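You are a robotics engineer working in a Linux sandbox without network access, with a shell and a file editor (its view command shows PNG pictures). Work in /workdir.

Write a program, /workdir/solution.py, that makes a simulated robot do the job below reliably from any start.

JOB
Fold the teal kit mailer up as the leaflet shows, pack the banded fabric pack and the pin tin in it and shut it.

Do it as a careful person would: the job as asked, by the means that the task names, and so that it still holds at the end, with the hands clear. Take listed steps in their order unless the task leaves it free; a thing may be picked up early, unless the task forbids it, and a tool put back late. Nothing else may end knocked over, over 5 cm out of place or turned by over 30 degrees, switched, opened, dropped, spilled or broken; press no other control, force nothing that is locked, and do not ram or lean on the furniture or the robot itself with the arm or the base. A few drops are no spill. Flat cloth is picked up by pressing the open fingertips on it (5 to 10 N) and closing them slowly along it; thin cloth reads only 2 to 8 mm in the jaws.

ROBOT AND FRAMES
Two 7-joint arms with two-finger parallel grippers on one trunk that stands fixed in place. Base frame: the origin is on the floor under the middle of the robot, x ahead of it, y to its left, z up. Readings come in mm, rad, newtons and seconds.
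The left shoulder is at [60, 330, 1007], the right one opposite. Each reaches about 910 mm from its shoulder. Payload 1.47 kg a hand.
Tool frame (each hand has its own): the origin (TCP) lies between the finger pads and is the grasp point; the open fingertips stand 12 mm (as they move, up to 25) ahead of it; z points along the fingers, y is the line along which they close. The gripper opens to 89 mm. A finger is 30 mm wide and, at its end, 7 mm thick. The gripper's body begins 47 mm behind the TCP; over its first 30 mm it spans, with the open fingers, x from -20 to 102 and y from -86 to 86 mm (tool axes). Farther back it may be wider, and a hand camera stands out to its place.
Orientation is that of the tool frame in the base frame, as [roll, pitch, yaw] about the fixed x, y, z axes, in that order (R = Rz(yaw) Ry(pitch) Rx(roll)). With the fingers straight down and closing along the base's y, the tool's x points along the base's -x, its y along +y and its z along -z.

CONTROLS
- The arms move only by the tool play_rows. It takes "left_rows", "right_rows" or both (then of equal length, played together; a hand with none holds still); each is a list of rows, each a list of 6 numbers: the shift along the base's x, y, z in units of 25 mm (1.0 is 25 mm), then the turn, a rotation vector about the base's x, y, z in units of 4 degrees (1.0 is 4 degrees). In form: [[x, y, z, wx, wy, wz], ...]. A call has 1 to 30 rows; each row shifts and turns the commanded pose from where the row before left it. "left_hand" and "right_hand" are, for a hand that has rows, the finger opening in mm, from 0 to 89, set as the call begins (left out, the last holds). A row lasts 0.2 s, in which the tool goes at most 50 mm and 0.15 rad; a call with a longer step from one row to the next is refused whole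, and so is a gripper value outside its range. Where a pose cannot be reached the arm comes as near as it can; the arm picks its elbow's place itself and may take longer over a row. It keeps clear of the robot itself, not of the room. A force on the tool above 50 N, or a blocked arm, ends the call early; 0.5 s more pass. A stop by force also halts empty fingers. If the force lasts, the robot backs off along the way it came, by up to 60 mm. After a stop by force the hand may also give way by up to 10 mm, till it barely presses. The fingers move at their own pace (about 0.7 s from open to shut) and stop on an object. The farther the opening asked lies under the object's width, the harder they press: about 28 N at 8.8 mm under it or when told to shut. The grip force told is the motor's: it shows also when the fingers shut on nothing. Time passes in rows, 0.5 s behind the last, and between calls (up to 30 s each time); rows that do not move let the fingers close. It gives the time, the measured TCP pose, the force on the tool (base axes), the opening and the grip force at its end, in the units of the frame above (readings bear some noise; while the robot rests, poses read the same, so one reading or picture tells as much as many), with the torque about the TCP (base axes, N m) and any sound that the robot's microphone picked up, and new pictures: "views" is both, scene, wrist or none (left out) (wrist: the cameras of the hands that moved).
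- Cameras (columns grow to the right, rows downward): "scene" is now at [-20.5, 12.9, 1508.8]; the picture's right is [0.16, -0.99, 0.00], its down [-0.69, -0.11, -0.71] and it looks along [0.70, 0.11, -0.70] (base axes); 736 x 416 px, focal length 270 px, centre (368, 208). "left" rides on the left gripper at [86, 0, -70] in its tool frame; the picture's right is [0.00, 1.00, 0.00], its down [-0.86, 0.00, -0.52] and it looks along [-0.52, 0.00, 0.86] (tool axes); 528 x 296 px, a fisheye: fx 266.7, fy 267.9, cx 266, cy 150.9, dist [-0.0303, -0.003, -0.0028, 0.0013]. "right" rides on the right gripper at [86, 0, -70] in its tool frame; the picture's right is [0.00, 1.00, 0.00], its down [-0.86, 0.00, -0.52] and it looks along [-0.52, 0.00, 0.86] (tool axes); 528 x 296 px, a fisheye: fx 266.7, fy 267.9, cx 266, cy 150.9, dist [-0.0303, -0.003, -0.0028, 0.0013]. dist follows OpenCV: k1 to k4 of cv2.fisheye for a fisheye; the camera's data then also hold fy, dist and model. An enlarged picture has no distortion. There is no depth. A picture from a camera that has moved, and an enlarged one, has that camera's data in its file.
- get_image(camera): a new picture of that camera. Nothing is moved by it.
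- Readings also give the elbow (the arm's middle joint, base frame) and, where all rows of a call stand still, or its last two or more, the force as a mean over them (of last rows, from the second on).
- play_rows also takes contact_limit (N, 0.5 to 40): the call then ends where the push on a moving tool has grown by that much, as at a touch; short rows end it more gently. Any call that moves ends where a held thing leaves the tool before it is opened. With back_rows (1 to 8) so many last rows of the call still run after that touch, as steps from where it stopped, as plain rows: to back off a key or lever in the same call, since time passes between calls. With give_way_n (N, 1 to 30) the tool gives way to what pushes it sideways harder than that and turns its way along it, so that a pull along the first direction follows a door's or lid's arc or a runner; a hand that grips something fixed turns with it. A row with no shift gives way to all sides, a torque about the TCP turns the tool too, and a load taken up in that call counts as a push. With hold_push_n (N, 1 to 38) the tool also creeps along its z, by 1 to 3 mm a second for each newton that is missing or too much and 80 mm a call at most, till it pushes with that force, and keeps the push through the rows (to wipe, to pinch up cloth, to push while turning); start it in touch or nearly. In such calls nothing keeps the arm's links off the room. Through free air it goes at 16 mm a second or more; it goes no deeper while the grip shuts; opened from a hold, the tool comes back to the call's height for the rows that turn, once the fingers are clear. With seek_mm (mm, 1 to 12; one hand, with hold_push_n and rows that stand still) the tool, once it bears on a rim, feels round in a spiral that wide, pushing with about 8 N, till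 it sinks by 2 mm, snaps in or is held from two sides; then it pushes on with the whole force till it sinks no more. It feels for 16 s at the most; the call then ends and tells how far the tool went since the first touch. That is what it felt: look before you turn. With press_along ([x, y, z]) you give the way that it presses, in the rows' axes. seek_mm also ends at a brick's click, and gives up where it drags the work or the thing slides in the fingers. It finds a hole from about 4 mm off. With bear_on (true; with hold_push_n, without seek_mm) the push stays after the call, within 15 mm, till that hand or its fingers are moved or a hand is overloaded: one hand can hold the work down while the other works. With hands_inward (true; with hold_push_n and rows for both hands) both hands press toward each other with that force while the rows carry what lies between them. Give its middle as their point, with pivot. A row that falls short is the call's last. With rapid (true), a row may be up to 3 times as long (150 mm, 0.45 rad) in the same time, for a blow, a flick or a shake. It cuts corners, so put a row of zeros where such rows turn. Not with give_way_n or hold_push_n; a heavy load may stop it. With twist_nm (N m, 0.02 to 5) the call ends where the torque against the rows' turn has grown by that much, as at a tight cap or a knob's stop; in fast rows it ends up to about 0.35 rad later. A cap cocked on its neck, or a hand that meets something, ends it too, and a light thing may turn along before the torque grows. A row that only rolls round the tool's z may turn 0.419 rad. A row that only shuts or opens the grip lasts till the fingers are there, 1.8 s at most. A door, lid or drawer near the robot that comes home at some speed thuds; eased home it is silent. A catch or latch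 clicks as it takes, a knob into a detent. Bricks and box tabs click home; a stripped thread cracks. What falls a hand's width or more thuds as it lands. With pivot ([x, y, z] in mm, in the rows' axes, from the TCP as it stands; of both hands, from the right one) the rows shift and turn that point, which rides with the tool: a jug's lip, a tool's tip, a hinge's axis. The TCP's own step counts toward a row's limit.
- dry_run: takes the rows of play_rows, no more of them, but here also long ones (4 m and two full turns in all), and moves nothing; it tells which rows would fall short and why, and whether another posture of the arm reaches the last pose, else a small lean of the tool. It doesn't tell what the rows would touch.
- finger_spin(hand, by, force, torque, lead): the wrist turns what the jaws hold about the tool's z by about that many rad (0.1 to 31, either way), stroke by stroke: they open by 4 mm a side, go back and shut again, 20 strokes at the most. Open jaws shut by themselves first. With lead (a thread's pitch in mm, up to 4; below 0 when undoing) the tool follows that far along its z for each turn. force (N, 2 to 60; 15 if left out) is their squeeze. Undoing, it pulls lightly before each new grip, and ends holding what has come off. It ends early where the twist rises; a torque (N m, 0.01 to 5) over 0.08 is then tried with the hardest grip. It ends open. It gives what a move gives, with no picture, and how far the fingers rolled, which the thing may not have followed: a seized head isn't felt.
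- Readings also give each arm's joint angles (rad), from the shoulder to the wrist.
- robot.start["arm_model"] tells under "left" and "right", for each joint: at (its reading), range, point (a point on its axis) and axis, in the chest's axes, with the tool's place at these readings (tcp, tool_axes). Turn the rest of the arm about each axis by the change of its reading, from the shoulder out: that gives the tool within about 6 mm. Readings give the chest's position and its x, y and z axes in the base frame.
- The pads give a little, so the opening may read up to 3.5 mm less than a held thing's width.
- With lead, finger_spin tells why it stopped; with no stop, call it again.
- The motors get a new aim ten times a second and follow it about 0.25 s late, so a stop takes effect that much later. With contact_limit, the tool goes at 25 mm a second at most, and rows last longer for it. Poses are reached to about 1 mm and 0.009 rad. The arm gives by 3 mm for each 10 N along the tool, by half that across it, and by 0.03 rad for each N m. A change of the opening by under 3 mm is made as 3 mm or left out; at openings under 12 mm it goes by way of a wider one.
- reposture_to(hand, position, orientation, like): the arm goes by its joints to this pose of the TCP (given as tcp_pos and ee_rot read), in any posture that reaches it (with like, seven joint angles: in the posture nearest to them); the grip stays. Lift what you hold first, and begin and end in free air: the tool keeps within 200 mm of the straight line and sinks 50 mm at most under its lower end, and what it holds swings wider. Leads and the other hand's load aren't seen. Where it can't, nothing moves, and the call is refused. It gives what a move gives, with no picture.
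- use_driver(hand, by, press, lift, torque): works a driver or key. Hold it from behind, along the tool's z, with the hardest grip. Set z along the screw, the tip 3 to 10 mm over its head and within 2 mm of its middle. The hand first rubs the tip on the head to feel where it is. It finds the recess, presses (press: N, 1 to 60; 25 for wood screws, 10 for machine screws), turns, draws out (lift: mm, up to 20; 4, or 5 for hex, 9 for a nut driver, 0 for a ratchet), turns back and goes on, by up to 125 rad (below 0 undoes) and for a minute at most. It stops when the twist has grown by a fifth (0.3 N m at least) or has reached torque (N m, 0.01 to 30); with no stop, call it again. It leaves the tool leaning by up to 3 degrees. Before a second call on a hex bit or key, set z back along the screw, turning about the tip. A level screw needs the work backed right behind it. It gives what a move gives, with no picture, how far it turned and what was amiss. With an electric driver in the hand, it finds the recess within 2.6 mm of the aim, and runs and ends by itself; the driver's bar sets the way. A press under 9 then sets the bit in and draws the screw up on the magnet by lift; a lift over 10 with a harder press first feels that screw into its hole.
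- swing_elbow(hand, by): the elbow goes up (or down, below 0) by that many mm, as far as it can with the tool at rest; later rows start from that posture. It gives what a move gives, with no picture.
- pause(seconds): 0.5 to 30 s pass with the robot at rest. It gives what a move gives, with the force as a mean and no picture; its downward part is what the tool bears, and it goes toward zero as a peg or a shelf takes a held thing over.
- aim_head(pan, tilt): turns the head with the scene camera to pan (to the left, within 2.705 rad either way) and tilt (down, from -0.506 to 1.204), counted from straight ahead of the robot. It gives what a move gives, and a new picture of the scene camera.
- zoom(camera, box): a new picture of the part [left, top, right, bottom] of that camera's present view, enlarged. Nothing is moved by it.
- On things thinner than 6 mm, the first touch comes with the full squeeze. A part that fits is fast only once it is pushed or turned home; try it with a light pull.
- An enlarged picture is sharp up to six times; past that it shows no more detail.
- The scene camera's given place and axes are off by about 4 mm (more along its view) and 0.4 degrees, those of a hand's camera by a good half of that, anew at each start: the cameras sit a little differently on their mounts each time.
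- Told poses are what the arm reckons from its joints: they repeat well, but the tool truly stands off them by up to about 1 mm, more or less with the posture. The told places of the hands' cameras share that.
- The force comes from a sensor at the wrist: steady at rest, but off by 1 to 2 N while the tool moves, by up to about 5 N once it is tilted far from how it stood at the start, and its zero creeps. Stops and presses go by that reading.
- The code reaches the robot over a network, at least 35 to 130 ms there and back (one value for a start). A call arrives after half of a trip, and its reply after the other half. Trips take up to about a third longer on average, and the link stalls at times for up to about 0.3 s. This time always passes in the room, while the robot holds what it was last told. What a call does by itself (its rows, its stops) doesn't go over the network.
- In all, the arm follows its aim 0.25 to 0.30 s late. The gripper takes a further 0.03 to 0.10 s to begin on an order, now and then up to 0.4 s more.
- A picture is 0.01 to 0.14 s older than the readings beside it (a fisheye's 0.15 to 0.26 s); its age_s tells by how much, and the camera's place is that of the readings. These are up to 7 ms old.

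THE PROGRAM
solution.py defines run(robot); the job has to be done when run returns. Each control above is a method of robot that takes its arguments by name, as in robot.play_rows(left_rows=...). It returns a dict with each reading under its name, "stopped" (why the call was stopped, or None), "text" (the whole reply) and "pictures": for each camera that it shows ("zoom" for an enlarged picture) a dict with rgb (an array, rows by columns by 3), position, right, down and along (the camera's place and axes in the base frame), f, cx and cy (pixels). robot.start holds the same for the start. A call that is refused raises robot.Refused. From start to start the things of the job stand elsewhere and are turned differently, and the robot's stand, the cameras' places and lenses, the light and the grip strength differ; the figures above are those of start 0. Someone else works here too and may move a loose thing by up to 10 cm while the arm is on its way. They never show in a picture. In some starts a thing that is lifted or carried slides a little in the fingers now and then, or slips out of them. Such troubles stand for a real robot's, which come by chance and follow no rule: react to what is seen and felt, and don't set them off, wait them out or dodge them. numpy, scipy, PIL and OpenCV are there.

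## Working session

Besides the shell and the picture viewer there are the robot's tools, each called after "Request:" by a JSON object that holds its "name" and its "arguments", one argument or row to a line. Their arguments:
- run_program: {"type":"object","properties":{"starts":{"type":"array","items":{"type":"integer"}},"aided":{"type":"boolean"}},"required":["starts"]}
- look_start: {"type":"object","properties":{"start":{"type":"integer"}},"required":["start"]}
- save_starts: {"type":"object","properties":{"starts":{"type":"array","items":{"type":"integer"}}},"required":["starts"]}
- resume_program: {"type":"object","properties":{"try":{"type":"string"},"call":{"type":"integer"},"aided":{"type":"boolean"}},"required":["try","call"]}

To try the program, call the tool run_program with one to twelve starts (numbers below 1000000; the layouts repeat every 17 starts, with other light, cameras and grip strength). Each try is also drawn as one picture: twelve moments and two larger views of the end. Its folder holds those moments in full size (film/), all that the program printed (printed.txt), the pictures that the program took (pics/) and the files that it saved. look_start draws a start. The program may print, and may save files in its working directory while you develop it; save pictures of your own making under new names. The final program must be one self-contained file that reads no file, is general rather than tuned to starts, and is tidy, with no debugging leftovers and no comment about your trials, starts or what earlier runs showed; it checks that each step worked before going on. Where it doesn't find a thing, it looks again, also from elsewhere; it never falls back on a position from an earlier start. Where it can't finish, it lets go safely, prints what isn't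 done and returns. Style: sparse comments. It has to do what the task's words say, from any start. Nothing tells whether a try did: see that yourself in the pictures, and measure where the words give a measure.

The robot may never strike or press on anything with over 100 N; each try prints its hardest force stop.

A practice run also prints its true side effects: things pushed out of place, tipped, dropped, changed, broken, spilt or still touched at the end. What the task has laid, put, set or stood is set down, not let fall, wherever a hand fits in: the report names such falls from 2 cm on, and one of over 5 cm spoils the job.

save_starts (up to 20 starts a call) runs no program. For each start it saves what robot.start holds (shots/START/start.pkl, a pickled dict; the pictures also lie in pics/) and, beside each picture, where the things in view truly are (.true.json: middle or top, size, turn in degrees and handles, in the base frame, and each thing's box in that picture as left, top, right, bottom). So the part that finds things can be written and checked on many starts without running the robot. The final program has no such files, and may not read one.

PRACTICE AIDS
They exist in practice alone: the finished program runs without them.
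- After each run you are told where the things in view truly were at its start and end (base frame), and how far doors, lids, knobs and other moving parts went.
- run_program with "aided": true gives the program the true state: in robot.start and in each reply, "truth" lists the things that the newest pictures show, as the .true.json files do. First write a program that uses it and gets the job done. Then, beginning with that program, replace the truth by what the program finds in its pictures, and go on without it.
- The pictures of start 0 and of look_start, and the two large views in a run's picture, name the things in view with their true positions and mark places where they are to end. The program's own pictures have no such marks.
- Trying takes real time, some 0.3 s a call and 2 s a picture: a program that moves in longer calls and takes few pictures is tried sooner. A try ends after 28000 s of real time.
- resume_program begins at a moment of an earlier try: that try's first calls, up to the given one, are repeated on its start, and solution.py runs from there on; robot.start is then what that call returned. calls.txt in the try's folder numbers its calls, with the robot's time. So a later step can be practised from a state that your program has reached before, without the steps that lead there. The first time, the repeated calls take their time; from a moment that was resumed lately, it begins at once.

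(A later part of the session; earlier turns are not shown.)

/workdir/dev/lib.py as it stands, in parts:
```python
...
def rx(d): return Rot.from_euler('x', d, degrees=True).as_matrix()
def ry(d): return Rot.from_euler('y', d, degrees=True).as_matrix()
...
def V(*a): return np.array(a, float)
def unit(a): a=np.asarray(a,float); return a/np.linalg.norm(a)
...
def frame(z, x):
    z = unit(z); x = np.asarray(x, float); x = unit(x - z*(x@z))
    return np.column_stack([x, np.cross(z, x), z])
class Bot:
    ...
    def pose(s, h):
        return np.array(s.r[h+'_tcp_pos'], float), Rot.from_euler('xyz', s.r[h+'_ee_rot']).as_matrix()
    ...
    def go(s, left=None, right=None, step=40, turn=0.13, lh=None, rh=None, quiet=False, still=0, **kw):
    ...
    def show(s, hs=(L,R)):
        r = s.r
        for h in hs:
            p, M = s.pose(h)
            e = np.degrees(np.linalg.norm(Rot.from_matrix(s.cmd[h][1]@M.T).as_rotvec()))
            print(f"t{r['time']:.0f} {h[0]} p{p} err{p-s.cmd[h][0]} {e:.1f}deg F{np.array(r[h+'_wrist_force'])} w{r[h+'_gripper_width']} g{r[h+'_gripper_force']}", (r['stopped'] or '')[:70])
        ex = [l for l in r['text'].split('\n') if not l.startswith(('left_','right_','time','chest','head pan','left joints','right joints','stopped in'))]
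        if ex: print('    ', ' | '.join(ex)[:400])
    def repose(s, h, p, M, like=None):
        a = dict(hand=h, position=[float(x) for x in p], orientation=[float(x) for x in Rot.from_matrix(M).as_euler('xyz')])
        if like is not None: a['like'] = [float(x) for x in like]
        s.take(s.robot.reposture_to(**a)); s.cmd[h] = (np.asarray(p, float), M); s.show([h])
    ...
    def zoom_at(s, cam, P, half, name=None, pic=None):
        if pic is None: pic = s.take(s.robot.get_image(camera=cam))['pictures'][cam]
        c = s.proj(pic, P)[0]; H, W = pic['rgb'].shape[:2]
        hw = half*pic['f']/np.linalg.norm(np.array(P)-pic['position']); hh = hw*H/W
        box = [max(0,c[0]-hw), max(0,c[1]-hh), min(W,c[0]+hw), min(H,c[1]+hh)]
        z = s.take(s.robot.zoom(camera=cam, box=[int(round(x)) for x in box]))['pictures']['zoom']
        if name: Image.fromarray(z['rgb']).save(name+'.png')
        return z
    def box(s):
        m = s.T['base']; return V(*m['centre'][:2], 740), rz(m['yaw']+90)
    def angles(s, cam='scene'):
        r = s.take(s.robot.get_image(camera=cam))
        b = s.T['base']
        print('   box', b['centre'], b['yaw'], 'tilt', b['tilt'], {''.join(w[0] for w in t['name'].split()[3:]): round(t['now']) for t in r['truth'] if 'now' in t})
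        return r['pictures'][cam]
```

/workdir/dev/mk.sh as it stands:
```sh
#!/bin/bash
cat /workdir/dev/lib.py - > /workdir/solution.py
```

Request:
{"name": "run_program", "arguments": {
  "starts": [0],
  "aided": true
}}

```text
start 0: the program ran to its end; ended at 27 s after 18 calls; force stops 0; side effects: none; picture: runs/006_start0/film.png
truly, at the start (base frame, mm): teal kit mailer middle [599.0, 100.0, 741.0], turned -86.0 degrees; banded fabric pack middle [642.0, 407.0, 749.0], turned -108.0 degrees; teal kit mailer inside top [603.0, 100.0, 743.0], turned -86.0 degrees; pin tin middle [687.0, -251.0, 749.0], turned -109.0 degrees; teal kit mailer left front ear middle [505.0, 204.0, 741.0], turned to -0.0 degrees (shut 90.0, open 0.0); teal kit mailer left inner wall middle [586.0, 289.0, 741.0], turned to 0.0 degrees (shut 90.0, open 0.0); teal kit mailer left wall top middle [589.0, 255.0, 741.0], turned to 0.0 degrees (shut 90.0, open 0.0); teal kit mailer left outer wall middle [591.0, 220.0, 741.0], turned to -0.0 degrees (shut 90.0, open 0.0); teal kit mailer front wall middle [511.0, 94.0, 741.0], turned to 0.0 degrees (shut 90.0, open 0.0); teal kit mailer left back ear middle [678.0, 216.0, 741.0], turned to 0.0 degrees (shut 90.0, open 0.0); teal kit mailer back wall middle [687.0, 106.0, 741.0], turned to -0.0 degrees (shut 90.0, open 0.0); teal kit mailer right front ear middle [520.0, -15.0, 741.0], turned to -0.0 degrees (shut 90.0, open 0.0); teal kit mailer left lid wing middle [767.0, 212.0, 741.0], turned to 0.0 degrees (shut 90.0, open 0.0); teal kit mailer right outer wall middle [607.0, -20.0, 741.0], turned to -0.0 degrees (shut 90.0, open 0.0)
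truly, at the end (base frame, mm): teal kit mailer middle [599.0, 100.0, 741.0], turned -86.0 degrees; banded fabric pack middle [642.0, 407.0, 749.0], turned -108.0 degrees; teal kit mailer inside top [603.0, 100.0, 743.0], turned -86.0 degrees; pin tin middle [687.0, -251.0, 749.0], turned -109.0 degrees; teal kit mailer left front ear middle [505.0, 204.0, 741.0], turned to -0.0 degrees (shut 90.0, open 0.0); teal kit mailer left outer wall middle [591.0, 220.0, 741.0], turned to -0.0 degrees (shut 90.0, open 0.0); teal kit mailer left wall top middle [589.0, 255.0, 741.0], turned to 0.0 degrees (shut 90.0, open 0.0); teal kit mailer front wall middle [511.0, 94.0, 741.0], turned to 0.0 degrees (shut 90.0, open 0.0); teal kit mailer left inner wall middle [586.0, 289.0, 741.0], turned to 0.0 degrees (shut 90.0, open 0.0); teal kit mailer left back ear middle [678.0, 216.0, 741.0], turned to 0.0 degrees (shut 90.0, open 0.0); teal kit mailer back wall middle [687.0, 106.0, 741.0], turned to -0.0 degrees (shut 90.0, open 0.0); teal kit mailer right front ear middle [520.0, -15.0, 741.0], turned to -0.0 degrees (shut 90.0, open 0.0); teal kit mailer right outer wall middle [607.0, -20.0, 741.0], turned to -0.0 degrees (shut 90.0, open 0.0); teal kit mailer left lid wing middle [767.0, 212.0, 741.0], turned to 0.0 degrees (shut 90.0, open 0.0); teal kit mailer lid middle [773.0, 112.0, 741.0], turned to -0.0 degrees (shut 90.0, open 0.0); teal kit mailer right back ear middle [693.0, -4.0, 741.0], turned to 0.0 degrees (shut 90.0, open 0.0)
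truly, parts that move: teal kit mailer left front ear turns from 90 (shut) to 0 (open) degrees: -0 at the start, -0 to -0 on the way, -0 at the end; teal kit mailer left inner wall turns from 90 (shut) to 0 (open) degrees: 0 at the start, 0 to 0 on the way, 0 at the end; teal kit mailer left wall top turns from 90 (shut) to 0 (open) degrees: 0 at the start, 0 to 0 on the way, 0 at the end; teal kit mailer left outer wall turns from 90 (shut) to 0 (open) degrees: -0 at the start, -0 to -0 on the way, -0 at the end; teal kit mailer front wall turns from 90 (shut) to 0 (open) degrees: 0 at the start, 0 to 0 on the way, 0 at the end; teal kit mailer left back ear turns from 90 (shut) to 0 (open) degrees: 0 at the start, 0 to 0 on the way, 0 at the end; teal kit mailer back wall turns from 90 (shut) to 0 (open) degrees: -0 at the start, -0 to -0 on the way, -0 at the end; teal kit mailer right front ear turns from 90 (shut) to 0 (open) degrees: -0 at the start, -0 to -0 on the way, -0 at the end
[2.145, -1.655, -1.19, 2.03, -1.419, 1.709, -3.067] [-0.515, -0.415, 0.606, 2.32, 0.25, 1.185, 2.274]
t9 l p[543.7 190.3 806.2] err[-51.8  40.4  51.2] 31.5deg F[ 0.  -0.1  0. ] w59.8 g0.1 
     left hand out of reach, approached as far as the arm can: row 1 (row 1: joint 7 at its end (1 is at the shoulder); short by 0.0 mm and 0.0 rad)
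t13 r p[ 434.8 -265.5  849.8] err[ -37.1 -291.5   94.8] 47.0deg F[-0.5  0.   0.1] w0.0 g22.4 
t15 r p[ 434.5 -265.4  944.7] err[ -37.4 -291.4   94.2] 47.1deg F[-0.1  0.4 -0.1] w0.0 g22.9 
t18 r p[ 452.2 -264.1  945.4] err[ -19.7 -290.1   94.9] 47.1deg F[-0.3  0.1 -0.5] w0.0 g23.0 
t20 r p[ 465.6 -263.4  949. ] err[13.4  0.7 -0.4] 0.3deg F[-0.4  0.1 -0.2] w0.0 g22.9 
   box [599.0, 100.0, 741.0] -86.0 tilt 0 {'lfe': 0, 'low': 0, 'lwt': 0, 'fw': 0, 'liw': 0, 'lbe': 0, 'bw': 0, 'rfe': 0, 'row': 0, 'llw': 0, 'l': 0, 'rbe': 0}
t22 r p[ 478.7 -262.2  953.1] err[13.1  1.2  0.1] 0.2deg F[-0.2  0.2  0. ] w0.0 g23.1 
   box [599.0, 100.0, 741.0] -86.0 tilt 0 {'lfe': 0, 'low': 0, 'lwt': 0, 'fw': 0, 'liw': 0, 'lbe': 0, 'bw': 0, 'rfe': 0, 'row': 0, 'llw': 0, 'l': 0, 'rbe': 0}
t25 r p[ 491.7 -261.1  957. ] err[13.   1.1 -0.1] 0.6deg F[-0.3  0.  -0.1] w0.0 g23.0 
   box [599.0, 100.0, 741.0] -86.0 tilt 0 {'lfe': 0, 'low': 0, 'lwt': 0, 'fw': 0, 'liw': 0, 'lbe': 0, 'bw': 0, 'rfe': 0, 'row': 0, 'llw': 0, 'l': 0, 'rbe': 0}
t27 r p[ 503.5 -260.2  961.1] err[11.8  0.9  0.1] 0.1deg F[-0.4  0.   0. ] w0.0 g22.1 
   box [599.0, 100.0, 741.0] -86.0 tilt 0 {'lfe': 0, 'low': 0, 'lwt': 0, 'fw': 0, 'liw': 0, 'lbe': 0, 'bw': 0, 'rfe': 0, 'row': 0, 'llw': 0, 'l': 0, 'rbe': 0}
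t27 l p[543.5 190.2 805.9] err[-52.   40.3  50.9] 31.4deg F[-0.2 -0.1 -0.1] w59.8 g0.1 
t27 r p[ 503.5 -260.2  961.1] err[0. 0. 0.] 0.0deg F[-0.4  0.   0. ] w0.0 g22.1 
     taken
```

```bash
cd /workdir/dev; cat >> lib.py <<'EOF'
def expm(a, t):
    K = np.array([[0,-a[2],a[1]],[a[2],0,-a[0]],[-a[1],a[0],0]]); return np.eye(3)+np.sin(t)*K+(1-np.cos(t))*K@K
class Arm:
    def __init__(s, start, h, model=None):
        m = (model or start['arm_model'])[h]; s.h = h
        s.at = np.array(m['at']); s.lim = np.array(m['range']); s.c = np.array(start['chest position'])
        s.pt = np.array(m['point'])+s.c; s.ax = np.array([unit(a) for a in m['axis']])
        s.tcp = np.array(m['tcp'])+s.c; s.M = np.array(m['tool_axes']).T
        k = 1 if h == L else -1
        s.home = V(0.6*k, 0.0, -0.3*k, 1.9, 0, 1.2, 0)
    def fk(s, q):
        A, t = np.eye(3), np.zeros(3); P, X = [], []
        for i in range(7):
            P.append(A@s.pt[i]+t); X.append(A@s.ax[i])
            E = expm(s.ax[i], q[i]-s.at[i]); t = t+A@(s.pt[i]-E@s.pt[i]); A = A@E
        return A@s.tcp+t, A@s.M, np.array(P), np.array(X)
    def ik(s, p, M, q, pull=0.0, home=None, n=80):
        q = np.array(q, float); home = s.home if home is None else home
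        for it in range(n):
            t, A, P, X = s.fk(q)
            e = np.r_[(p-t)/300, Rot.from_matrix(M@A.T).as_rotvec()]
            err = np.linalg.norm(e)
            if err < 1e-4 and (pull == 0 or it > n-10): break
            J = np.vstack([np.cross(X, t-P).T/300, X.T])
            Ji = J.T@np.linalg.inv(J@J.T+1e-4*np.eye(6))
            d = Ji@e
            if it < n-10: d += pull*(np.eye(7)-Ji@J)@((home-q)*V(1,1,1,0,1,.3,.1))
            q = np.clip(q+d*min(1, .3/np.abs(d).max()), s.lim[:,0]+.03, s.lim[:,1]-.03)
        return q, err
    def best(s, p, M, home=None):
        home = s.home if home is None else home
        c = []
        for j7 in (0, 2, -2):
            q = home.copy(); q[6] = j7
            q, e = s.ik(p, M, q, .3, home); c.append((e*100+np.linalg.norm((q-home)*V(1,1,1,0,1,.3,.3)), e, q))
        c.sort(key=lambda a: a[0]); return c[0][2], c[0][1]
def goto(b, h, p, M):
    q, e = Arm(b.robot.start, h).best(np.asarray(p), M)
    b.repose(h, p, M, q); print('    want', np.round(q,2).tolist(), 'got', b.r[h+'_joint angles'])
Bot.goto = goto
EOF
./mk.sh <<'EOF'
def run(robot):
    b=Bot(robot)
    c,B=b.box()
    W=lambda u,v,z: c+B@V(u,v,z)
    DL=B@rx(-20)@frame(V(0,0,-1),V(0,1,0)); DR=B@frame(V(0,0,-1),V(0,-1,0))
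    b.goto(L,W(0,60,180),DL); b.goto(R,W(-140,-65,180),DR)
    b.go(left=(W(0,50,40),DL), right=(W(-140,-65,40),DR),lh=60, rh=0)
    b.go(left=(W(0,50,15),DL), contact_limit=3, step=2,quiet=True)
    b.go(left=b.cmd[L], still=8, hold_push_n=25, bear_on=True, press_along=[0,0,-1])
    b.go(right=(W(-132,-65,28),DR),quiet=True)
    b.go(right=(W(-132,-65,15),DR), contact_limit=2, step=1)
    z=b.pose(R)[0][2]-740
    b.go(right=(W(-132,-65,z+0.7),DR), still=2)
    u=[float(x) for x in B[:,0]]
    b.go(right=b.cmd[R], still=10, hold_push_n=5, press_along=u); b.cmd[R]=b.pose(R)
    for k in range(4):
        b.go(right=(b.cmd[R][0]+V(0,0,4),DR), step=0.5, hold_push_n=5, press_along=u); b.cmd[R]=b.pose(R)
        b.angles('right')
    b.show()
    b.zoom_at('scene',W(-60,0,0),200,'a')
EOF
```

```text
(no output)
```

Request:
{"name": "run_program", "arguments": {
  "starts": [0],
  "aided": true
}}

```text
start 0: the program ran to its end; ended at 31 s after 19 calls; force stops 0; side effects: kit box is still touched; picture: runs/007_start0/film.png
truly, at the start (base frame, mm): teal kit mailer middle [599.0, 100.0, 741.0], turned -86.0 degrees; banded fabric pack middle [642.0, 407.0, 749.0], turned -108.0 degrees; teal kit mailer inside top [603.0, 100.0, 743.0], turned -86.0 degrees; pin tin middle [687.0, -251.0, 749.0], turned -109.0 degrees; teal kit mailer left front ear middle [505.0, 204.0, 741.0], turned to -0.0 degrees (shut 90.0, open 0.0); teal kit mailer left inner wall middle [586.0, 289.0, 741.0], turned to 0.0 degrees (shut 90.0, open 0.0); teal kit mailer left wall top middle [589.0, 255.0, 741.0], turned to 0.0 degrees (shut 90.0, open 0.0); teal kit mailer left outer wall middle [591.0, 220.0, 741.0], turned to -0.0 degrees (shut 90.0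, open 0.0); teal kit mailer front wall middle [511.0, 94.0, 741.0], turned to 0.0 degrees (shut 90.0, open 0.0); teal kit mailer left back ear middle [678.0, 216.0, 741.0], turned to 0.0 degrees (shut 90.0, open 0.0); teal kit mailer back wall middle [687.0, 106.0, 741.0], turned to -0.0 degrees (shut 90.0, open 0.0); teal kit mailer right front ear middle [520.0, -15.0, 741.0], turned to -0.0 degrees (shut 90.0, open 0.0); teal kit mailer left lid wing middle [767.0, 212.0, 741.0], turned to 0.0 degrees (shut 90.0, open 0.0); teal kit mailer right outer wall middle [607.0, -20.0, 741.0], turned to -0.0 degrees (shut 90.0, open 0.0)
truly, at the end (base frame, mm): teal kit mailer middle [600.0, 100.0, 741.0], turned -86.0 degrees; banded fabric pack middle [642.0, 407.0, 749.0], turned -108.0 degrees; teal kit mailer inside top [604.0, 100.0, 743.0], turned -86.0 degrees; pin tin middle [687.0, -251.0, 749.0], turned -109.0 degrees; teal kit mailer right front ear middle [521.0, -15.0, 742.0], turned to 0.0 degrees (shut 90.0, open 0.0); teal kit mailer left outer wall middle [592.0, 220.0, 741.0], turned to 0.0 degrees (shut 90.0, open 0.0); teal kit mailer front wall middle [512.0, 94.0, 741.0], turned to 0.0 degrees (shut 90.0, open 0.0); teal kit mailer right outer wall middle [608.0, -20.0, 742.0], turned to 0.0 degrees (shut 90.0, open 0.0); teal kit mailer back wall middle [688.0, 106.0, 742.0], turned to 0.0 degrees (shut 90.0, open 0.0); teal kit mailer left back ear middle [679.0, 216.0, 741.0], turned to 0.0 degrees (shut 90.0, open 0.0); teal kit mailer left wall top middle [589.0, 255.0, 742.0], turned to -0.0 degrees (shut 90.0, open 0.0); teal kit mailer left front ear middle [506.0, 204.0, 742.0], turned to 0.0 degrees (shut 90.0, open 0.0); teal kit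 mailer right wall top middle [610.0, -55.0, 742.0], turned to -0.0 degrees (shut 90.0, open 0.0); teal kit mailer left inner wall middle [587.0, 289.0, 742.0], turned to -0.0 degrees (shut 90.0, open 0.0); teal kit mailer right inner wall middle [612.0, -89.0, 742.0], turned to -0.0 degrees (shut 90.0, open 0.0); teal kit mailer right back ear middle [694.0, -4.0, 742.0], turned to -0.0 degrees (shut 90.0, open 0.0)
truly, parts that move: teal kit mailer left front ear turns from 90 (shut) to 0 (open) degrees: -0 at the start, -0 to -0 on the way, 0 at the end; teal kit mailer left inner wall turns from 90 (shut) to 0 (open) degrees: 0 at the start, 0 to 0 on the way, -0 at the end; teal kit mailer left wall top turns from 90 (shut) to 0 (open) degrees: 0 at the start, 0 to 0 on the way, -0 at the end; teal kit mailer left outer wall turns from 90 (shut) to 0 (open) degrees: -0 at the start, -0 to -0 on the way, 0 at the end; teal kit mailer front wall turns from 90 (shut) to 0 (open) degrees: 0 at the start, 0 to 0 on the way, 0 at the end; teal kit mailer left back ear turns from 90 (shut) to 0 (open) degrees: 0 at the start, 0 to 0 on the way, 0 at the end; teal kit mailer back wall turns from 90 (shut) to 0 (open) degrees: -0 at the start, -0 to -0 on the way, 0 at the end; teal kit mailer right front ear turns from 90 (shut) to 0 (open) degrees: -0 at the start, -0 to -0 on the way, 0 at the end
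t6 l p[594.6 160.2 919.8] err[-0.2  0.3 -0.2] 0.2deg F[-0.3 -0.1 -0.1] w88.7 g0.0 
    want [0.45, 0.3, -0.28, 1.86, 0.51, 0.97, 1.53] got [0.431, 0.293, -0.262, 1.859, 0.504, 0.97, 1.543]
t8 r p[462.9  26.6 920.1] err[-1.   1.2  0.1] 0.3deg F[-0.3  0.1  0.2] w88.7 g0.2 
    want [0.12, 0.33, 0.67, 1.84, -0.23, 1.05, 2.39] got [0.155, 0.33, 0.641, 1.829, -0.227, 1.059, 2.382]
t9 l p[596.6 150.1 780.3] err[1.1 0.2 0.3] 0.1deg F[-0.4  0.1 -0.1] w59.8 g0.1 
t9 r p[463.7  25.3 780.8] err[-0.2 -0.1  0.8] 0.2deg F[-0.2  0.5  0.3] w0.0 g22.7 
t14 l p[597.4 149.3 766.2] err[ 1.7 -0.2 -1.7] 0.5deg F[-8.2  1.6 25.4] w63.6 g9.2 
t17 r p[470.6  25.3 764.3] err[0. 0. 0.] 0.0deg F[-0.2  0.1  0.1] w0.0 g22.9 stopped in row 7 (right hand): the force on the tool changed by as muc
t18 r p[472.2  25.7 764.7] err[ 0.3 -0.3 -0.3] 0.2deg F[-0.4  0.1  0. ] w0.0 g22.2 
t21 r p[485.2  28.2 767.2] err[13.3  2.2  2.2] 0.2deg F[-2.4 -0.3  3.5] w0.0 g22.4 
t23 r p[495.4  27.9 768.6] err[10.2 -0.3 -2.6] 0.4deg F[-0.4 -0.2 -0.1] w0.0 g22.5 
   box [599.0, 100.0, 741.0] -86.0 tilt 0 {'rfe': 0, 'fw': 0, 'low': 0, 'bw': 0, 'lbe': 0, 'lwt': 0, 'lfe': 0, 'row': 0, 'liw': 0, 'rwt': 0, 'riw': 0, 'l': 0}
t26 r p[511.5  28.9 773.3] err[16.1  1.   0.7] 0.5deg F[-0.4  0.1 -0.2] w0.0 g22.9 
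   box [600.0, 100.0, 741.0] -86.0 tilt 0 {'rfe': 0, 'fw': 0, 'low': 0, 'bw': 0, 'lbe': 0, 'lwt': 0, 'lfe': 0, 'row': 0, 'rwt': 0, 'liw': 0, 'riw': 0, 'l': 0}
t28 r p[527.7  30.3 776.5] err[16.2  1.4 -0.8] 0.5deg F[-0.4 -0.2 -0.1] w0.0 g22.6 
   box [600.0, 100.0, 741.0] -86.0 tilt 0 {'rfe': 0, 'fw': 0, 'low': 0, 'row': 0, 'bw': 0, 'lbe': 0, 'lwt': 0, 'lfe': 0, 'rwt': 0, 'liw': 0, 'riw': 0, 'rbe': 0}
t30 r p[544.8  31.1 780.8] err[17.1  0.8  0.3] 0.3deg F[-0.4 -0.1 -0.1] w0.0 g23.0 
   box [600.0, 100.0, 741.0] -86.0 tilt 0 {'rfe': 0, 'low': 0, 'fw': 0, 'row': 0, 'bw': 0, 'lbe': 0, 'lwt': 0, 'lfe': 0, 'rwt': 0, 'liw': 0, 'riw': 0, 'rbe': 0}
t30 l p[598.1 149.2 766.3] err[ 2.4 -0.3 -1.6] 0.3deg F[-7.7  1.5 25.1] w63.6 g8.9 
t30 r p[544.8  31.1 780.8] err[0. 0. 0.] 0.0deg F[-0.4 -0.1 -0.1] w0.0 g23.0 
     taken
```

```bash
cd /workdir/dev; cat >> lib.py <<'EOF'
def fl(a): return [float(x) for x in a]
def press(b, h, n, d=(0,0,-1), still=6, **kw):
    r = b.go(**{h: b.cmd[h]}, still=still, hold_push_n=n, press_along=fl(d), **kw); b.cmd[h] = b.pose(h); return r
Bot.press = press
EOF
./mk.sh <<'EOF'
def run(robot):
    b=Bot(robot)
    D=frame(V(0,0,-1),V(1,0,0))
    P=V(520,-300,740)
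    b.goto(R,P+V(0,0,150),D)
    for w,lst in ((0,[('x',0),('x',-10),('x',-20),('x',-35),('x',-48),('y',-10),('y',-25),('y',-40),('y',20),('y',40)]),(20,[('x',0)]),(40,[('x',0)]),(60,[('x',0)]),(75,[('x',0)]),(89,[('x',0),('x',-10),('x',-20),('x',-35)])):
        for ax,a in lst:
            M=(rx(-a) if ax=='x' else ry(a))@D
            h=25+abs(np.sin(np.radians(a)))*(w/2+8)
            b.go(right=(P+V(0,0,h+12),M),rh=w,quiet=True,still=2)
            b.go(right=(P+V(0,0,0),M),contact_limit=2,step=3,quiet=True)
            b.press(R,3,quiet=True)
            p,N=b.pose(R); n=N.T@V(0,0,-1)
            print(w,ax,a,'n',np.round(n,3).tolist(),'h',round(p[2]-740,2),np.array(b.r['right_wrist_force']),np.round(b.r['right_wrist_torque'],3).tolist(),b.r['right_gripper_width'])
            b.go(right=(p+V(0,0,15),M),quiet=True)
EOF
```

```text
(no output)
```

Request:
{"name": "run_program", "arguments": {
  "starts": [0],
  "aided": true
}}

```text
start 0: the program ran to its end; ended at 124 s after 73 calls; force stops 0; side effects: none; picture: runs/008_start0/film.png
truly, at the start (base frame, mm): teal kit mailer middle [599.0, 100.0, 741.0], turned -86.0 degrees; banded fabric pack middle [642.0, 407.0, 749.0], turned -108.0 degrees; teal kit mailer inside top [603.0, 100.0, 743.0], turned -86.0 degrees; pin tin middle [687.0, -251.0, 749.0], turned -109.0 degrees; teal kit mailer left front ear middle [505.0, 204.0, 741.0], turned to -0.0 degrees (shut 90.0, open 0.0); teal kit mailer left inner wall middle [586.0, 289.0, 741.0], turned to 0.0 degrees (shut 90.0, open 0.0); teal kit mailer left wall top middle [589.0, 255.0, 741.0], turned to 0.0 degrees (shut 90.0, open 0.0); teal kit mailer left outer wall middle [591.0, 220.0, 741.0], turned to -0.0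 degrees (shut 90.0, open 0.0); teal kit mailer front wall middle [511.0, 94.0, 741.0], turned to 0.0 degrees (shut 90.0, open 0.0); teal kit mailer left back ear middle [678.0, 216.0, 741.0], turned to 0.0 degrees (shut 90.0, open 0.0); teal kit mailer back wall middle [687.0, 106.0, 741.0], turned to -0.0 degrees (shut 90.0, open 0.0); teal kit mailer right front ear middle [520.0, -15.0, 741.0], turned to -0.0 degrees (shut 90.0, open 0.0); teal kit mailer left lid wing middle [767.0, 212.0, 741.0], turned to 0.0 degrees (shut 90.0, open 0.0); teal kit mailer right outer wall middle [607.0, -20.0, 741.0], turned to -0.0 degrees (shut 90.0, open 0.0)
truly, at the end (base frame, mm): teal kit mailer middle [599.0, 100.0, 741.0], turned -86.0 degrees; banded fabric pack middle [642.0, 407.0, 749.0], turned -108.0 degrees; teal kit mailer inside top [603.0, 100.0, 743.0], turned -86.0 degrees; pin tin middle [687.0, -251.0, 749.0], turned -109.0 degrees; teal kit mailer right inner wall middle [612.0, -89.0, 741.0], turned to 0.0 degrees (shut 90.0, open 0.0); teal kit mailer right wall top middle [609.0, -54.0, 741.0], turned to 0.0 degrees (shut 90.0, open 0.0); teal kit mailer left front ear middle [505.0, 204.0, 741.0], turned to -0.0 degrees (shut 90.0, open 0.0); teal kit mailer right front ear middle [520.0, -15.0, 741.0], turned to -0.0 degrees (shut 90.0, open 0.0); teal kit mailer right outer wall middle [607.0, -20.0, 741.0], turned to -0.0 degrees (shut 90.0, open 0.0); teal kit mailer left inner wall middle [586.0, 289.0, 741.0], turned to 0.0 degrees (shut 90.0, open 0.0); teal kit mailer left wall top middle [589.0, 255.0, 741.0], turned to 0.0 degrees (shut 90.0, open 0.0); teal kit mailer left outer wall middle [591.0, 220.0, 741.0], turned to -0.0 degrees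 (shut 90.0, open 0.0); teal kit mailer front wall middle [511.0, 94.0, 741.0], turned to 0.0 degrees (shut 90.0, open 0.0); teal kit mailer right back ear middle [693.0, -4.0, 741.0], turned to 0.0 degrees (shut 90.0, open 0.0); teal kit mailer left back ear middle [678.0, 216.0, 741.0], turned to 0.0 degrees (shut 90.0, open 0.0); teal kit mailer back wall middle [687.0, 106.0, 741.0], turned to -0.0 degrees (shut 90.0, open 0.0)
truly, parts that move: teal kit mailer left front ear turns from 90 (shut) to 0 (open) degrees: -0 at the start, -0 to -0 on the way, -0 at the end; teal kit mailer left inner wall turns from 90 (shut) to 0 (open) degrees: 0 at the start, 0 to 0 on the way, 0 at the end; teal kit mailer left wall top turns from 90 (shut) to 0 (open) degrees: 0 at the start, 0 to 0 on the way, 0 at the end; teal kit mailer left outer wall turns from 90 (shut) to 0 (open) degrees: -0 at the start, -0 to -0 on the way, -0 at the end; teal kit mailer front wall turns from 90 (shut) to 0 (open) degrees: 0 at the start, 0 to 0 on the way, 0 at the end; teal kit mailer left back ear turns from 90 (shut) to 0 (open) degrees: 0 at the start, 0 to 0 on the way, 0 at the end; teal kit mailer back wall turns from 90 (shut) to 0 (open) degrees: -0 at the start, -0 to -0 on the way, -0 at the end; teal kit mailer right front ear turns from 90 (shut) to 0 (open) degrees: -0 at the start, -0 to -0 on the way, -0 at the end
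t4 r p[ 520.2 -299.7  890. ] err[0.2 0.3 0. ] 0.4deg F[ 0.1 -0.1  0.1] w88.7 g0.1 
    want [-0.41, 0.08, 0.48, 2.2, -0.04, 0.88, 0.1] got [-0.412, 0.077, 0.482, 2.194, -0.042, 0.883, 0.093]
0 x 0 n [-0.002, 0.0, 1.0] h 24.3 [-1.  -0.1  2.8] [-0.01, 0.04, 0.0] 0.0
0 x -10 n [0.002, 0.169, 0.986] h 24.6 [-1.2 -0.1  3. ] [-0.01, -0.02, -0.02] 0.0
0 x -20 n [0.002, 0.349, 0.937] h 24.2 [-1.4  0.1  3.5] [-0.03, -0.03, -0.04] 0.0
0 x -35 n [-0.002, 0.571, 0.821] h 22.7 [-0.5 -0.2  1.5] [-0.07, -0.06, -0.07] 0.0
0 x -48 n [0.005, 0.743, 0.669] h 21.0 [-0.5 -0.3  1.4] [-0.12, -0.05, -0.07] 0.0
0 y -10 n [-0.172, 0.002, 0.985] h 26.2 [-0.6  0.3  2.6] [-0.05, 0.09, -0.02] 0.0
0 y -25 n [-0.424, -0.0, 0.906] h 27.8 [-0.2  0.   2.8] [-0.02, 0.09, -0.01] 0.0
0 y -40 n [-0.643, -0.004, 0.766] h 27.7 [ 0.2 -0.1  2.9] [0.01, 0.14, 0.02] 0.0
0 y 20 n [0.339, 0.001, 0.941] h 28.0 [-1.8 -0.5  2.9] [0.03, -0.07, -0.02] 0.0
0 y 40 n [0.643, 0.0, 0.766] h 28.5 [-1.8 -0.8  3.2] [0.08, -0.11, -0.07] 0.0
20 x 0 n [0.003, -0.002, 1.0] h 24.9 [-1.6 -0.2  2.7] [0.04, -0.06, 0.01] 20.1
40 x 0 n [-0.002, 0.0, 1.0] h 24.0 [-1.  -0.3  2.5] [0.05, 0.05, 0.01] 40.1
60 x 0 n [0.0, -0.0, 1.0] h 20.8 [-1.1 -0.1  2.9] [0.02, 0.01, 0.01] 59.8
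75 x 0 n [-0.002, 0.0, 1.0] h 17.1 [ 0.9 -0.1  2.9] [0.01, -0.03, -0.01] 75.1
89 x 0 n [0.002, 0.0, 1.0] h 11.9 [-1.2 -0.3  2.6] [0.03, 0.0, -0.01] 88.7
89 x -10 n [-0.0, 0.171, 0.985] h 20.2 [-0.9  0.2  2.8] [-0.14, -0.04, -0.05] 89.1
89 x -20 n [-0.002, 0.339, 0.941] h 27.8 [-0.7  0.   3. ] [-0.17, -0.03, -0.04] 89.1
89 x -35 n [0.002, 0.577, 0.816] h 38.5 [-0.8 -0.3  2.9] [-0.15, -0.08, -0.08] 89.1
```

```bash
cd /workdir/dev; cat >> lib.py <<'EOF'
def tipz(w): return float(np.interp(w, [0,20,40,60,75,89], [24.6,25,24.1,21,17.2,12]))
def at(P, M, off): return (np.asarray(P)-M@np.asarray(off,float), M)
EOF
./mk.sh <<'EOF'
def run(robot):
    b=Bot(robot)
    c,B=b.box()
    W=lambda u,v,z: c+B@V(u,v,z)
    DL=B@rx(-20)@frame(V(0,0,-1),V(0,1,0)); DR=B@ry(-12)@frame(V(0,0,-1),V(0,-1,0))
    print(DR)
    b.goto(L,W(20,60,180),DL); b.goto(R,W(-100,-65,180),DR)
    off=V(0,44.4,12)
    if (DR@off)[0]>0: off[1]*=-1
    b.go(left=(W(20,50,40),DL), right=at(W(-126,-55,15),DR,off),lh=0, rh=89,still=3)
    b.go(left=(W(20,50,15),DL), contact_limit=3, step=2,quiet=True)
    b.press(L,20,bear_on=True)
    b.go(right=at(W(-126,-55,-5),DR,off), contact_limit=2, step=2)
    p=b.pose(R)[0]+V(0,0,0.5)
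    for k in range(4,12):
        b.go(right=(p+B@V(k,0,0),DR),step=1,still=2)
        if b.r['right_wrist_force'][0]<-5: break
    p=b.cmd[R][0]
    for k in range(1,7):
        z=4*k
        b.go(right=(p+B@V(63-np.sqrt(63**2-z*z)+0.2*k,0,z),DR),step=1,still=2)
        if k%2==0: b.angles('right')
    b.show()
    b.zoom_at('scene',W(-60,0,0),200,'a')
EOF
```

```text
(no output)
```

Request:
{"name": "run_program", "arguments": {
  "starts": [0],
  "aided": true
}}

```text
start 0: the program ran to its end; ended at 41 s after 25 calls; force stops 0; side effects: kit box is still touched; picture: runs/009_start0/film.png
truly, at the start (base frame, mm): teal kit mailer middle [599.0, 100.0, 741.0], turned -86.0 degrees; banded fabric pack middle [642.0, 407.0, 749.0], turned -108.0 degrees; teal kit mailer inside top [603.0, 100.0, 743.0], turned -86.0 degrees; pin tin middle [687.0, -251.0, 749.0], turned -109.0 degrees; teal kit mailer left front ear middle [505.0, 204.0, 741.0], turned to -0.0 degrees (shut 90.0, open 0.0); teal kit mailer left inner wall middle [586.0, 289.0, 741.0], turned to 0.0 degrees (shut 90.0, open 0.0); teal kit mailer left wall top middle [589.0, 255.0, 741.0], turned to 0.0 degrees (shut 90.0, open 0.0); teal kit mailer left outer wall middle [591.0, 220.0, 741.0], turned to -0.0 degrees (shut 90.0, open 0.0); teal kit mailer front wall middle [511.0, 94.0, 741.0], turned to 0.0 degrees (shut 90.0, open 0.0); teal kit mailer left back ear middle [678.0, 216.0, 741.0], turned to 0.0 degrees (shut 90.0, open 0.0); teal kit mailer back wall middle [687.0, 106.0, 741.0], turned to -0.0 degrees (shut 90.0, open 0.0); teal kit mailer right front ear middle [520.0, -15.0, 741.0], turned to -0.0 degrees (shut 90.0, open 0.0); teal kit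 mailer left lid wing middle [767.0, 212.0, 741.0], turned to 0.0 degrees (shut 90.0, open 0.0); teal kit mailer right outer wall middle [607.0, -20.0, 741.0], turned to -0.0 degrees (shut 90.0, open 0.0)
truly, at the end (base frame, mm): teal kit mailer middle [602.0, 100.0, 741.0], turned -86.0 degrees; banded fabric pack middle [642.0, 407.0, 749.0], turned -108.0 degrees; teal kit mailer inside top [606.0, 100.0, 743.0], turned -86.0 degrees; pin tin middle [687.0, -251.0, 749.0], turned -109.0 degrees; teal kit mailer front wall middle [514.0, 94.0, 742.0], turned to 0.0 degrees (shut 90.0, open 0.0); teal kit mailer right front ear middle [523.0, -16.0, 742.0], turned to -0.0 degrees (shut 90.0, open 0.0); teal kit mailer left outer wall middle [594.0, 219.0, 741.0], turned to 0.0 degrees (shut 90.0, open 0.0); teal kit mailer back wall middle [690.0, 106.0, 741.0], turned to 0.0 degrees (shut 90.0, open 0.0); teal kit mailer left back ear middle [681.0, 215.0, 742.0], turned to 0.0 degrees (shut 90.0, open 0.0); teal kit mailer right outer wall middle [610.0, -20.0, 742.0], turned to 0.0 degrees (shut 90.0, open 0.0); teal kit mailer left wall top middle [591.0, 254.0, 742.0], turned to -0.0 degrees (shut 90.0, open 0.0); teal kit mailer left front ear middle [508.0, 203.0, 742.0], turned to 0.0 degrees (shut 90.0, open 0.0); teal kit mailer right wall top middle [612.0, -55.0, 742.0], turned to -0.0 degrees (shut 90.0, open 0.0); teal kit mailer left inner wall middle [589.0, 288.0, 742.0], turned to -0.0 degrees (shut 90.0, open 0.0); teal kit mailer right inner wall middle [615.0, -89.0, 742.0], turned to -0.0 degrees (shut 90.0, open 0.0); teal kit mailer lid middle [776.0, 111.0, 742.0], turned to -0.0 degrees (shut 90.0, open 0.0)
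truly, parts that move: teal kit mailer left front ear turns from 90 (shut) to 0 (open) degrees: -0 at the start, -0 to -0 on the way, 0 at the end; teal kit mailer left inner wall turns from 90 (shut) to 0 (open) degrees: 0 at the start, 0 to 0 on the way, -0 at the end; teal kit mailer left wall top turns from 90 (shut) to 0 (open) degrees: 0 at the start, 0 to 0 on the way, -0 at the end; teal kit mailer left outer wall turns from 90 (shut) to 0 (open) degrees: -0 at the start, -0 to -0 on the way, 0 at the end; teal kit mailer front wall turns from 90 (shut) to 0 (open) degrees: 0 at the start, 0 to 0.2 on the way, 0 at the end; teal kit mailer left back ear turns from 90 (shut) to 0 (open) degrees: 0 at the start, 0 to 0 on the way, 0 at the end; teal kit mailer back wall turns from 90 (shut) to 0 (open) degrees: -0 at the start, -0 to -0 on the way, 0 at the end; teal kit mailer right front ear turns from 90 (shut) to 0 (open) degrees: -0 at the start, -0 to -0 on the way, -0 at the end
.41, 0.36, -0.27, 1.77, 0.52, 1.0, 1.53] got [0.415, 0.358, -0.265, 1.768, 0.515, 1.004, 1.534]
t9 r p[504.6  27.1 920. ] err[ 0.8 -1.1  0. ] 0.2deg F[ 0.  -0.1 -0.1] w88.7 g0.2 
    want [0.15, 0.32, 0.63, 1.89, -0.42, 0.87, 2.49] got [0.169, 0.312, 0.599, 1.89, -0.401, 0.859, 2.477]
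t11 l p[615.8 151.6 780.4] err[0.3 0.3 0.4] 0.3deg F[-0.1  0.1  0. ] w0.0 g22.7 
t11 r p[518.7  39.2 775.8] err[ 0.7 -0.  -0.2] 0.2deg F[ 0.2  0.1 -0.1] w88.7 g0.0 
t16 l p[617.7 151.2 770.3] err[ 2.  -0.3 -0.8] 0.2deg F[-7.8  2.1 19.3] w0.0 g21.7 
t18 r p[518.2  38.8 762.3] err[0. 0. 0.] 0.0deg F[0.2 0.2 0. ] w88.7 g0.1 stopped in row 9 (right hand): the force on the tool changed by as muc
t20 r p[522.5  39.3 762.3] err[ 0.3  0.2 -0.5] 0.2deg F[ 0.   0.  -0.2] w88.7 g0.1 
t21 r p[523.1  39.6 762.5] err[-0.1  0.5 -0.3] 0.2deg F[-0.1  0.1  0.3] w88.7 g0.0 
t22 r p[524.7  39.6 762.8] err[0.5 0.4 0. ] 0.2deg F[0.1 0.2 0. ] w88.7 g0.1 
t24 r p[525.2  39.8 762.2] err[ 0.   0.5 -0.6] 0.2deg F[-0.1  0.3  0.4] w88.7 g0.1 
t25 r p[526.   39.6 762.4] err[-0.2  0.2 -0.4] 0.1deg F[-1.2 -0.6 -0.4] w88.7 g0.1 
t26 r p[526.5  39.5 762.6] err[-0.7  0.1 -0.2] 0.1deg F[-1.6 -0.9 -0.5] w88.7 g0.0 
t27 r p[529.   40.2 764.2] err[0.8 0.7 1.4] 0.2deg F[-0.7 -0.8  2.8] w88.7 g0.7 
t29 r p[529.5  40.7 764.1] err[0.3 1.1 1.3] 0.3deg F[-1.3 -0.9  2.6] w88.7 g0.0 
t31 r p[529.6  40.9 766.3] err[ 0.1  1.3 -0.5] 0.3deg F[-0.1 -0.2 -0.2] w88.7 g0.0 
t33 r p[530.4  40.6 770.5] err[ 0.3  1.  -0.3] 0.3deg F[ 0.   0.2 -0.1] w88.7 g0.0 
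   box [602.0, 100.0, 741.0] -86.0 tilt 0 {'fw': 0, 'rfe': 0, 'low': 0, 'bw': 0, 'lbe': 0, 'row': 0, 'lwt': 0, 'lfe': 0, 'rwt': 0, 'liw': 0, 'riw': 0, 'l': 0}
t35 r p[531.8  40.7 774.3] err[ 0.9  1.  -0.5] 0.3deg F[-0.1  0.1  0. ] w88.7 g0.0 
t37 r p[532.3  40.8 778.7] err[ 0.3  1.  -0.1] 0.3deg F[ 0.1  0.3 -0.2] w88.7 g0.2 
   box [602.0, 100.0, 741.0] -86.0 tilt 0 {'fw': 0, 'rfe': 0, 'low': 0, 'bw': 0, 'lbe': 0, 'row': 0, 'lwt': 0, 'lfe': 0, 'rwt': 0, 'liw': 0, 'riw': 0, 'l': 0}
t39 r p[533.8  40.9 782.7] err[ 0.4  1.  -0.1] 0.3deg F[ 0.1  0.2 -0.2] w88.7 g0.1 
t41 r p[535.5  40.5 786.6] err[ 0.4  0.5 -0.2] 0.3deg F[-0.1  0.1  0. ] w88.7 g0.1 
   box [602.0, 100.0, 741.0] -86.0 tilt 0 {'fw': 0, 'rfe': 0, 'low': 0, 'bw': 0, 'lbe': 0, 'row': 0, 'lwt': 0, 'lfe': 0, 'rwt': 0, 'liw': 0, 'riw': 0, 'l': 0}
t41 l p[618.9 150.9 770.5] err[ 1.2 -0.3  0.2] 0.3deg F[-4.8  0.9 19.1] w0.0 g22.1 
t41 r p[535.5  40.5 786.6] err[ 0.4  0.5 -0.2] 0.3deg F[-0.1  0.1  0. ] w88.7 g0.1 
     taken
```

```bash
cd /workdir/dev; ./mk.sh <<'EOF'
def run(robot):
    b=Bot(robot)
    c,B=b.box()
    W=lambda u,v,z: c+B@V(u,v,z)
    DL=B@rx(-30)@frame(V(0,0,-1),V(0,1,0)); DR=B@frame(V(0,0,-1),V(1,0,0))
    b.goto(L,W(0,60,180),DL); b.goto(R,W(-140,-65,180),DR)
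    b.go(left=at(W(0,30,15),DL,V(0,0,21)), right=(W(-140,-65,40),DR),lh=60, rh=0,still=3)
    b.go(left=at(W(0,30,-8),DL,V(0,0,21)), contact_limit=3, step=2,quiet=True)
    p=b.pose(L)[0]
    b.go(left=(p+V(-4,0,-6),DL),step=1,still=3)
    b.go(right=(W(-140,-65,15),DR), contact_limit=2, step=2)
    p=b.pose(R)[0]+V(0,0,-0.2)
    for k in range(2,12):
        b.go(right=(p+B@V(k,0,0),DR),step=1,still=2)
        if b.r['right_wrist_force'][0]<-3.5: break
    b.show()
    p=b.cmd[R][0]
    for k in range(1,9):
        z=1.5*k
        b.go(right=(p+B@V(63-np.sqrt(63**2-z*z)+0.15*k,0,z),DR),step=.5,still=2)
        if k%4==0: b.angles('right')
    b.show()
EOF
```

```text
(no output)
```

Request:
{"name": "run_program", "arguments": {
  "starts": [0],
  "aided": true
}}

```text
start 0: the program ran to its end; ended at 45 s after 26 calls; force stops 0; side effects: kit box is still touched; picture: runs/010_start0/film.png
truly, at the start (base frame, mm): teal kit mailer middle [599.0, 100.0, 741.0], turned -86.0 degrees; banded fabric pack middle [642.0, 407.0, 749.0], turned -108.0 degrees; teal kit mailer inside top [603.0, 100.0, 743.0], turned -86.0 degrees; pin tin middle [687.0, -251.0, 749.0], turned -109.0 degrees; teal kit mailer left front ear middle [505.0, 204.0, 741.0], turned to -0.0 degrees (shut 90.0, open 0.0); teal kit mailer left inner wall middle [586.0, 289.0, 741.0], turned to 0.0 degrees (shut 90.0, open 0.0); teal kit mailer left wall top middle [589.0, 255.0, 741.0], turned to 0.0 degrees (shut 90.0, open 0.0); teal kit mailer left outer wall middle [591.0, 220.0, 741.0], turned to -0.0 degrees (shut 90.0, open 0.0); teal kit mailer front wall middle [511.0, 94.0, 741.0], turned to 0.0 degrees (shut 90.0, open 0.0); teal kit mailer left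 back ear middle [678.0, 216.0, 741.0], turned to 0.0 degrees (shut 90.0, open 0.0); teal kit mailer back wall middle [687.0, 106.0, 741.0], turned to -0.0 degrees (shut 90.0, open 0.0); teal kit mailer right front ear middle [520.0, -15.0, 741.0], turned to -0.0 degrees (shut 90.0, open 0.0); teal kit mailer left lid wing middle [767.0, 212.0, 741.0], turned to 0.0 degrees (shut 90.0, open 0.0); teal kit mailer right outer wall middle [607.0, -20.0, 741.0], turned to -0.0 degrees (shut 90.0, open 0.0)
truly, at the end (base frame, mm): teal kit mailer middle [603.0, 102.0, 741.0], turned -84.0 degrees; banded fabric pack middle [642.0, 407.0, 749.0], turned -108.0 degrees; teal kit mailer inside top [607.0, 103.0, 743.0], turned -84.0 degrees; pin tin middle [687.0, -251.0, 749.0], turned -109.0 degrees; teal kit mailer right front ear middle [529.0, -17.0, 742.0], turned to 0.0 degrees (shut 90.0, open 0.0); teal kit mailer front wall middle [516.0, 93.0, 742.0], turned to 0.2 degrees (shut 90.0, open 0.0); teal kit mailer left outer wall middle [590.0, 221.0, 742.0], turned to 0.0 degrees (shut 90.0, open 0.0); teal kit mailer back wall middle [690.0, 112.0, 741.0], turned to -0.0 degrees (shut 90.0, open 0.0); teal kit mailer left front ear middle [505.0, 202.0, 742.0], turned to 0.0 degrees (shut 90.0, open 0.0); teal kit mailer left back ear middle [677.0, 221.0, 742.0], turned to 0.0 degrees (shut 90.0, open 0.0); teal kit mailer left wall top middle [586.0, 256.0, 742.0], turned to -0.0 degrees (shut 90.0, open 0.0); teal kit mailer right outer wall middle [616.0, -17.0, 742.0], turned to 0.0 degrees (shut 90.0, open 0.0); teal kit mailer left inner wall middle [582.0, 290.0, 742.0], turned to -0.0 degrees (shut 90.0, open 0.0); teal kit mailer right wall top middle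 [620.0, -52.0, 742.0], turned to -0.0 degrees (shut 90.0, open 0.0); teal kit mailer right back ear middle [701.0, 2.0, 742.0], turned to 0.0 degrees (shut 90.0, open 0.0); teal kit mailer lid middle [776.0, 121.0, 741.0], turned to 0.0 degrees (shut 90.0, open 0.0)
truly, parts that move: teal kit mailer left front ear turns from 90 (shut) to 0 (open) degrees: -0 at the start, -0 to -0 on the way, 0 at the end; teal kit mailer left inner wall turns from 90 (shut) to 0 (open) degrees: 0 at the start, 0 to 0 on the way, -0 at the end; teal kit mailer left wall top turns from 90 (shut) to 0 (open) degrees: 0 at the start, 0 to 0 on the way, -0 at the end; teal kit mailer left outer wall turns from 90 (shut) to 0 (open) degrees: -0 at the start, -0 to -0 on the way, 0 at the end; teal kit mailer front wall turns from 90 (shut) to 0 (open) degrees: 0 at the start, 0 to 0.3 on the way, 0.2 at the end; teal kit mailer left back ear turns from 90 (shut) to 0 (open) degrees: 0 at the start, 0 to 0 on the way, 0 at the end; teal kit mailer back wall turns from 90 (shut) to 0 (open) degrees: -0 at the start, -0 to -0 on the way, -0 at the end; teal kit mailer right front ear turns from 90 (shut) to 0 (open) degrees: -0 at the start, -0 to -0 on the way, 0 at the end
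 -0.3] w59.8 g0.0 
t10 r p[463.4  25.5 779.6] err[-0.5  0.1 -0.4] 0.2deg F[-0.2  0.3  0.3] w0.0 g22.8 
t15 l p[595.5 140.6 768.1] err[ 3.8 -0.1  5.2] 0.3deg F[0.  0.7 8.5] w60.9 g1.6 
t17 r p[462.9  26.1 764.4] err[0. 0. 0.] 0.0deg F[-0.4  0.   0.8] w0.0 g22.5 stopped in row 10 (right hand): the force on the tool changed by as mu
t19 r p[464.8  25.5 764.2] err[-0.1 -0.7  0. ] 0.2deg F[-0.1  0.1 -0.1] w0.0 g22.8 
t20 r p[465.8  25.5 764.3] err[-0.1 -0.8  0.1] 0.2deg F[-0.3  0.  -0.1] w0.0 g22.8 
t22 r p[466.8  25.5 764.2] err[-0.1 -0.9  0. ] 0.2deg F[-0.3  0.   0. ] w0.0 g23.1 
t23 r p[467.7  25.7 764.2] err[-0.2 -0.7  0. ] 0.2deg F[-0.3  0.1 -0.1] w0.0 g23.1 
t24 r p[469.   26.  764.2] err[ 0.1 -0.5  0. ] 0.0deg F[-2.3 -0.6  2.3] w0.0 g22.0 
t25 r p[470.1  26.2 764.3] err[ 0.2 -0.4  0.1] 0.2deg F[-0.9 -0.2 -0.1] w0.0 g22.6 
t26 r p[470.9  26.3 764.2] err[ 0.  -0.4  0. ] 0.2deg F[-1.4 -0.3 -0.1] w0.0 g23.3 
t28 r p[471.4  26.6 764.1] err[-0.5 -0.1 -0.1] 0.0deg F[-2.1 -0.5  2.3] w0.0 g22.6 
t29 r p[473.4  26.4 764.1] err[ 0.5 -0.4 -0.1] 0.2deg F[-0.7 -0.1  0.1] w0.0 g22.3 
t30 r p[473.9  26.3 764.2] err[ 0.  -0.6  0. ] 0.1deg F[-1.3 -0.8  0.3] w0.0 g23.0 
t30 l p[595.7 140.9 768.9] err[4.  0.2 6. ] 0.3deg F[0.3 0.2 1.5] w59.8 g0.0 
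t30 r p[473.9  26.3 764.2] err[ 0.  -0.6  0. ] 0.1deg F[-1.3 -0.8  0.3] w0.0 g23.0 
t32 r p[474.1  26.6 765.6] err[ 0.1 -0.3 -0.1] 0.2deg F[-0.6 -0.2 -0.1] w0.0 g23.1 
t34 r p[474.3  26.5 766.6] err[ 0.1 -0.4 -0.6] 0.2deg F[-0.2 -0.2 -0.3] w0.0 g22.6 
t36 r p[475.3  26.8 768.8] err[ 0.8 -0.1  0.1] 0.2deg F[ 0.  -0.1 -0.2] w0.0 g23.3 
t38 r p[475.1  26.4 769.5] err[ 0.3 -0.5 -0.7] 0.2deg F[-0.3  0.  -0.1] w0.0 g22.6 
   box [603.0, 102.0, 741.0] -84.0 tilt 0 {'rfe': 0, 'fw': 0, 'low': 0, 'bw': 0, 'lfe': 0, 'lbe': 0, 'lwt': 0, 'row': 0, 'liw': 0, 'rwt': 0, 'rbe': 0, 'l': 0}
t40 r p[476.3  26.7 771.7] err[ 1.2 -0.3  0. ] 0.2deg F[-0.3  0.1 -0.2] w0.0 g22.5 
t41 r p[476.2  26.7 773.8] err[ 0.8 -0.3  0.6] 0.2deg F[-0.4  0.2 -0.1] w0.0 g22.7 
t43 r p[477.   26.9 774.7] err[ 1.2 -0.1  0. ] 0.2deg F[-0.4 -0.1 -0.1] w0.0 g22.5 
t45 r p[477.   26.9 776.6] err[ 0.8 -0.1  0.4] 0.2deg F[-0.2 -0.1 -0.1] w0.0 g23.2 
   box [603.0, 102.0, 741.0] -84.0 tilt 0 {'rfe': 0, 'fw': 0, 'low': 0, 'bw': 0, 'lfe': 0, 'lbe': 0, 'lwt': 0, 'row': 0, 'liw': 0, 'rwt': 0, 'rbe': 0, 'l': 0}
t45 l p[595.6 140.9 768.8] err[3.9 0.2 5.9] 0.3deg F[ 0.1 -0.1  1.5] w59.8 g0.3 
t45 r p[477.   26.9 776.6] err[ 0.8 -0.1  0.4] 0.2deg F[-0.2 -0.1 -0.1] w0.0 g23.2 
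     taken
```

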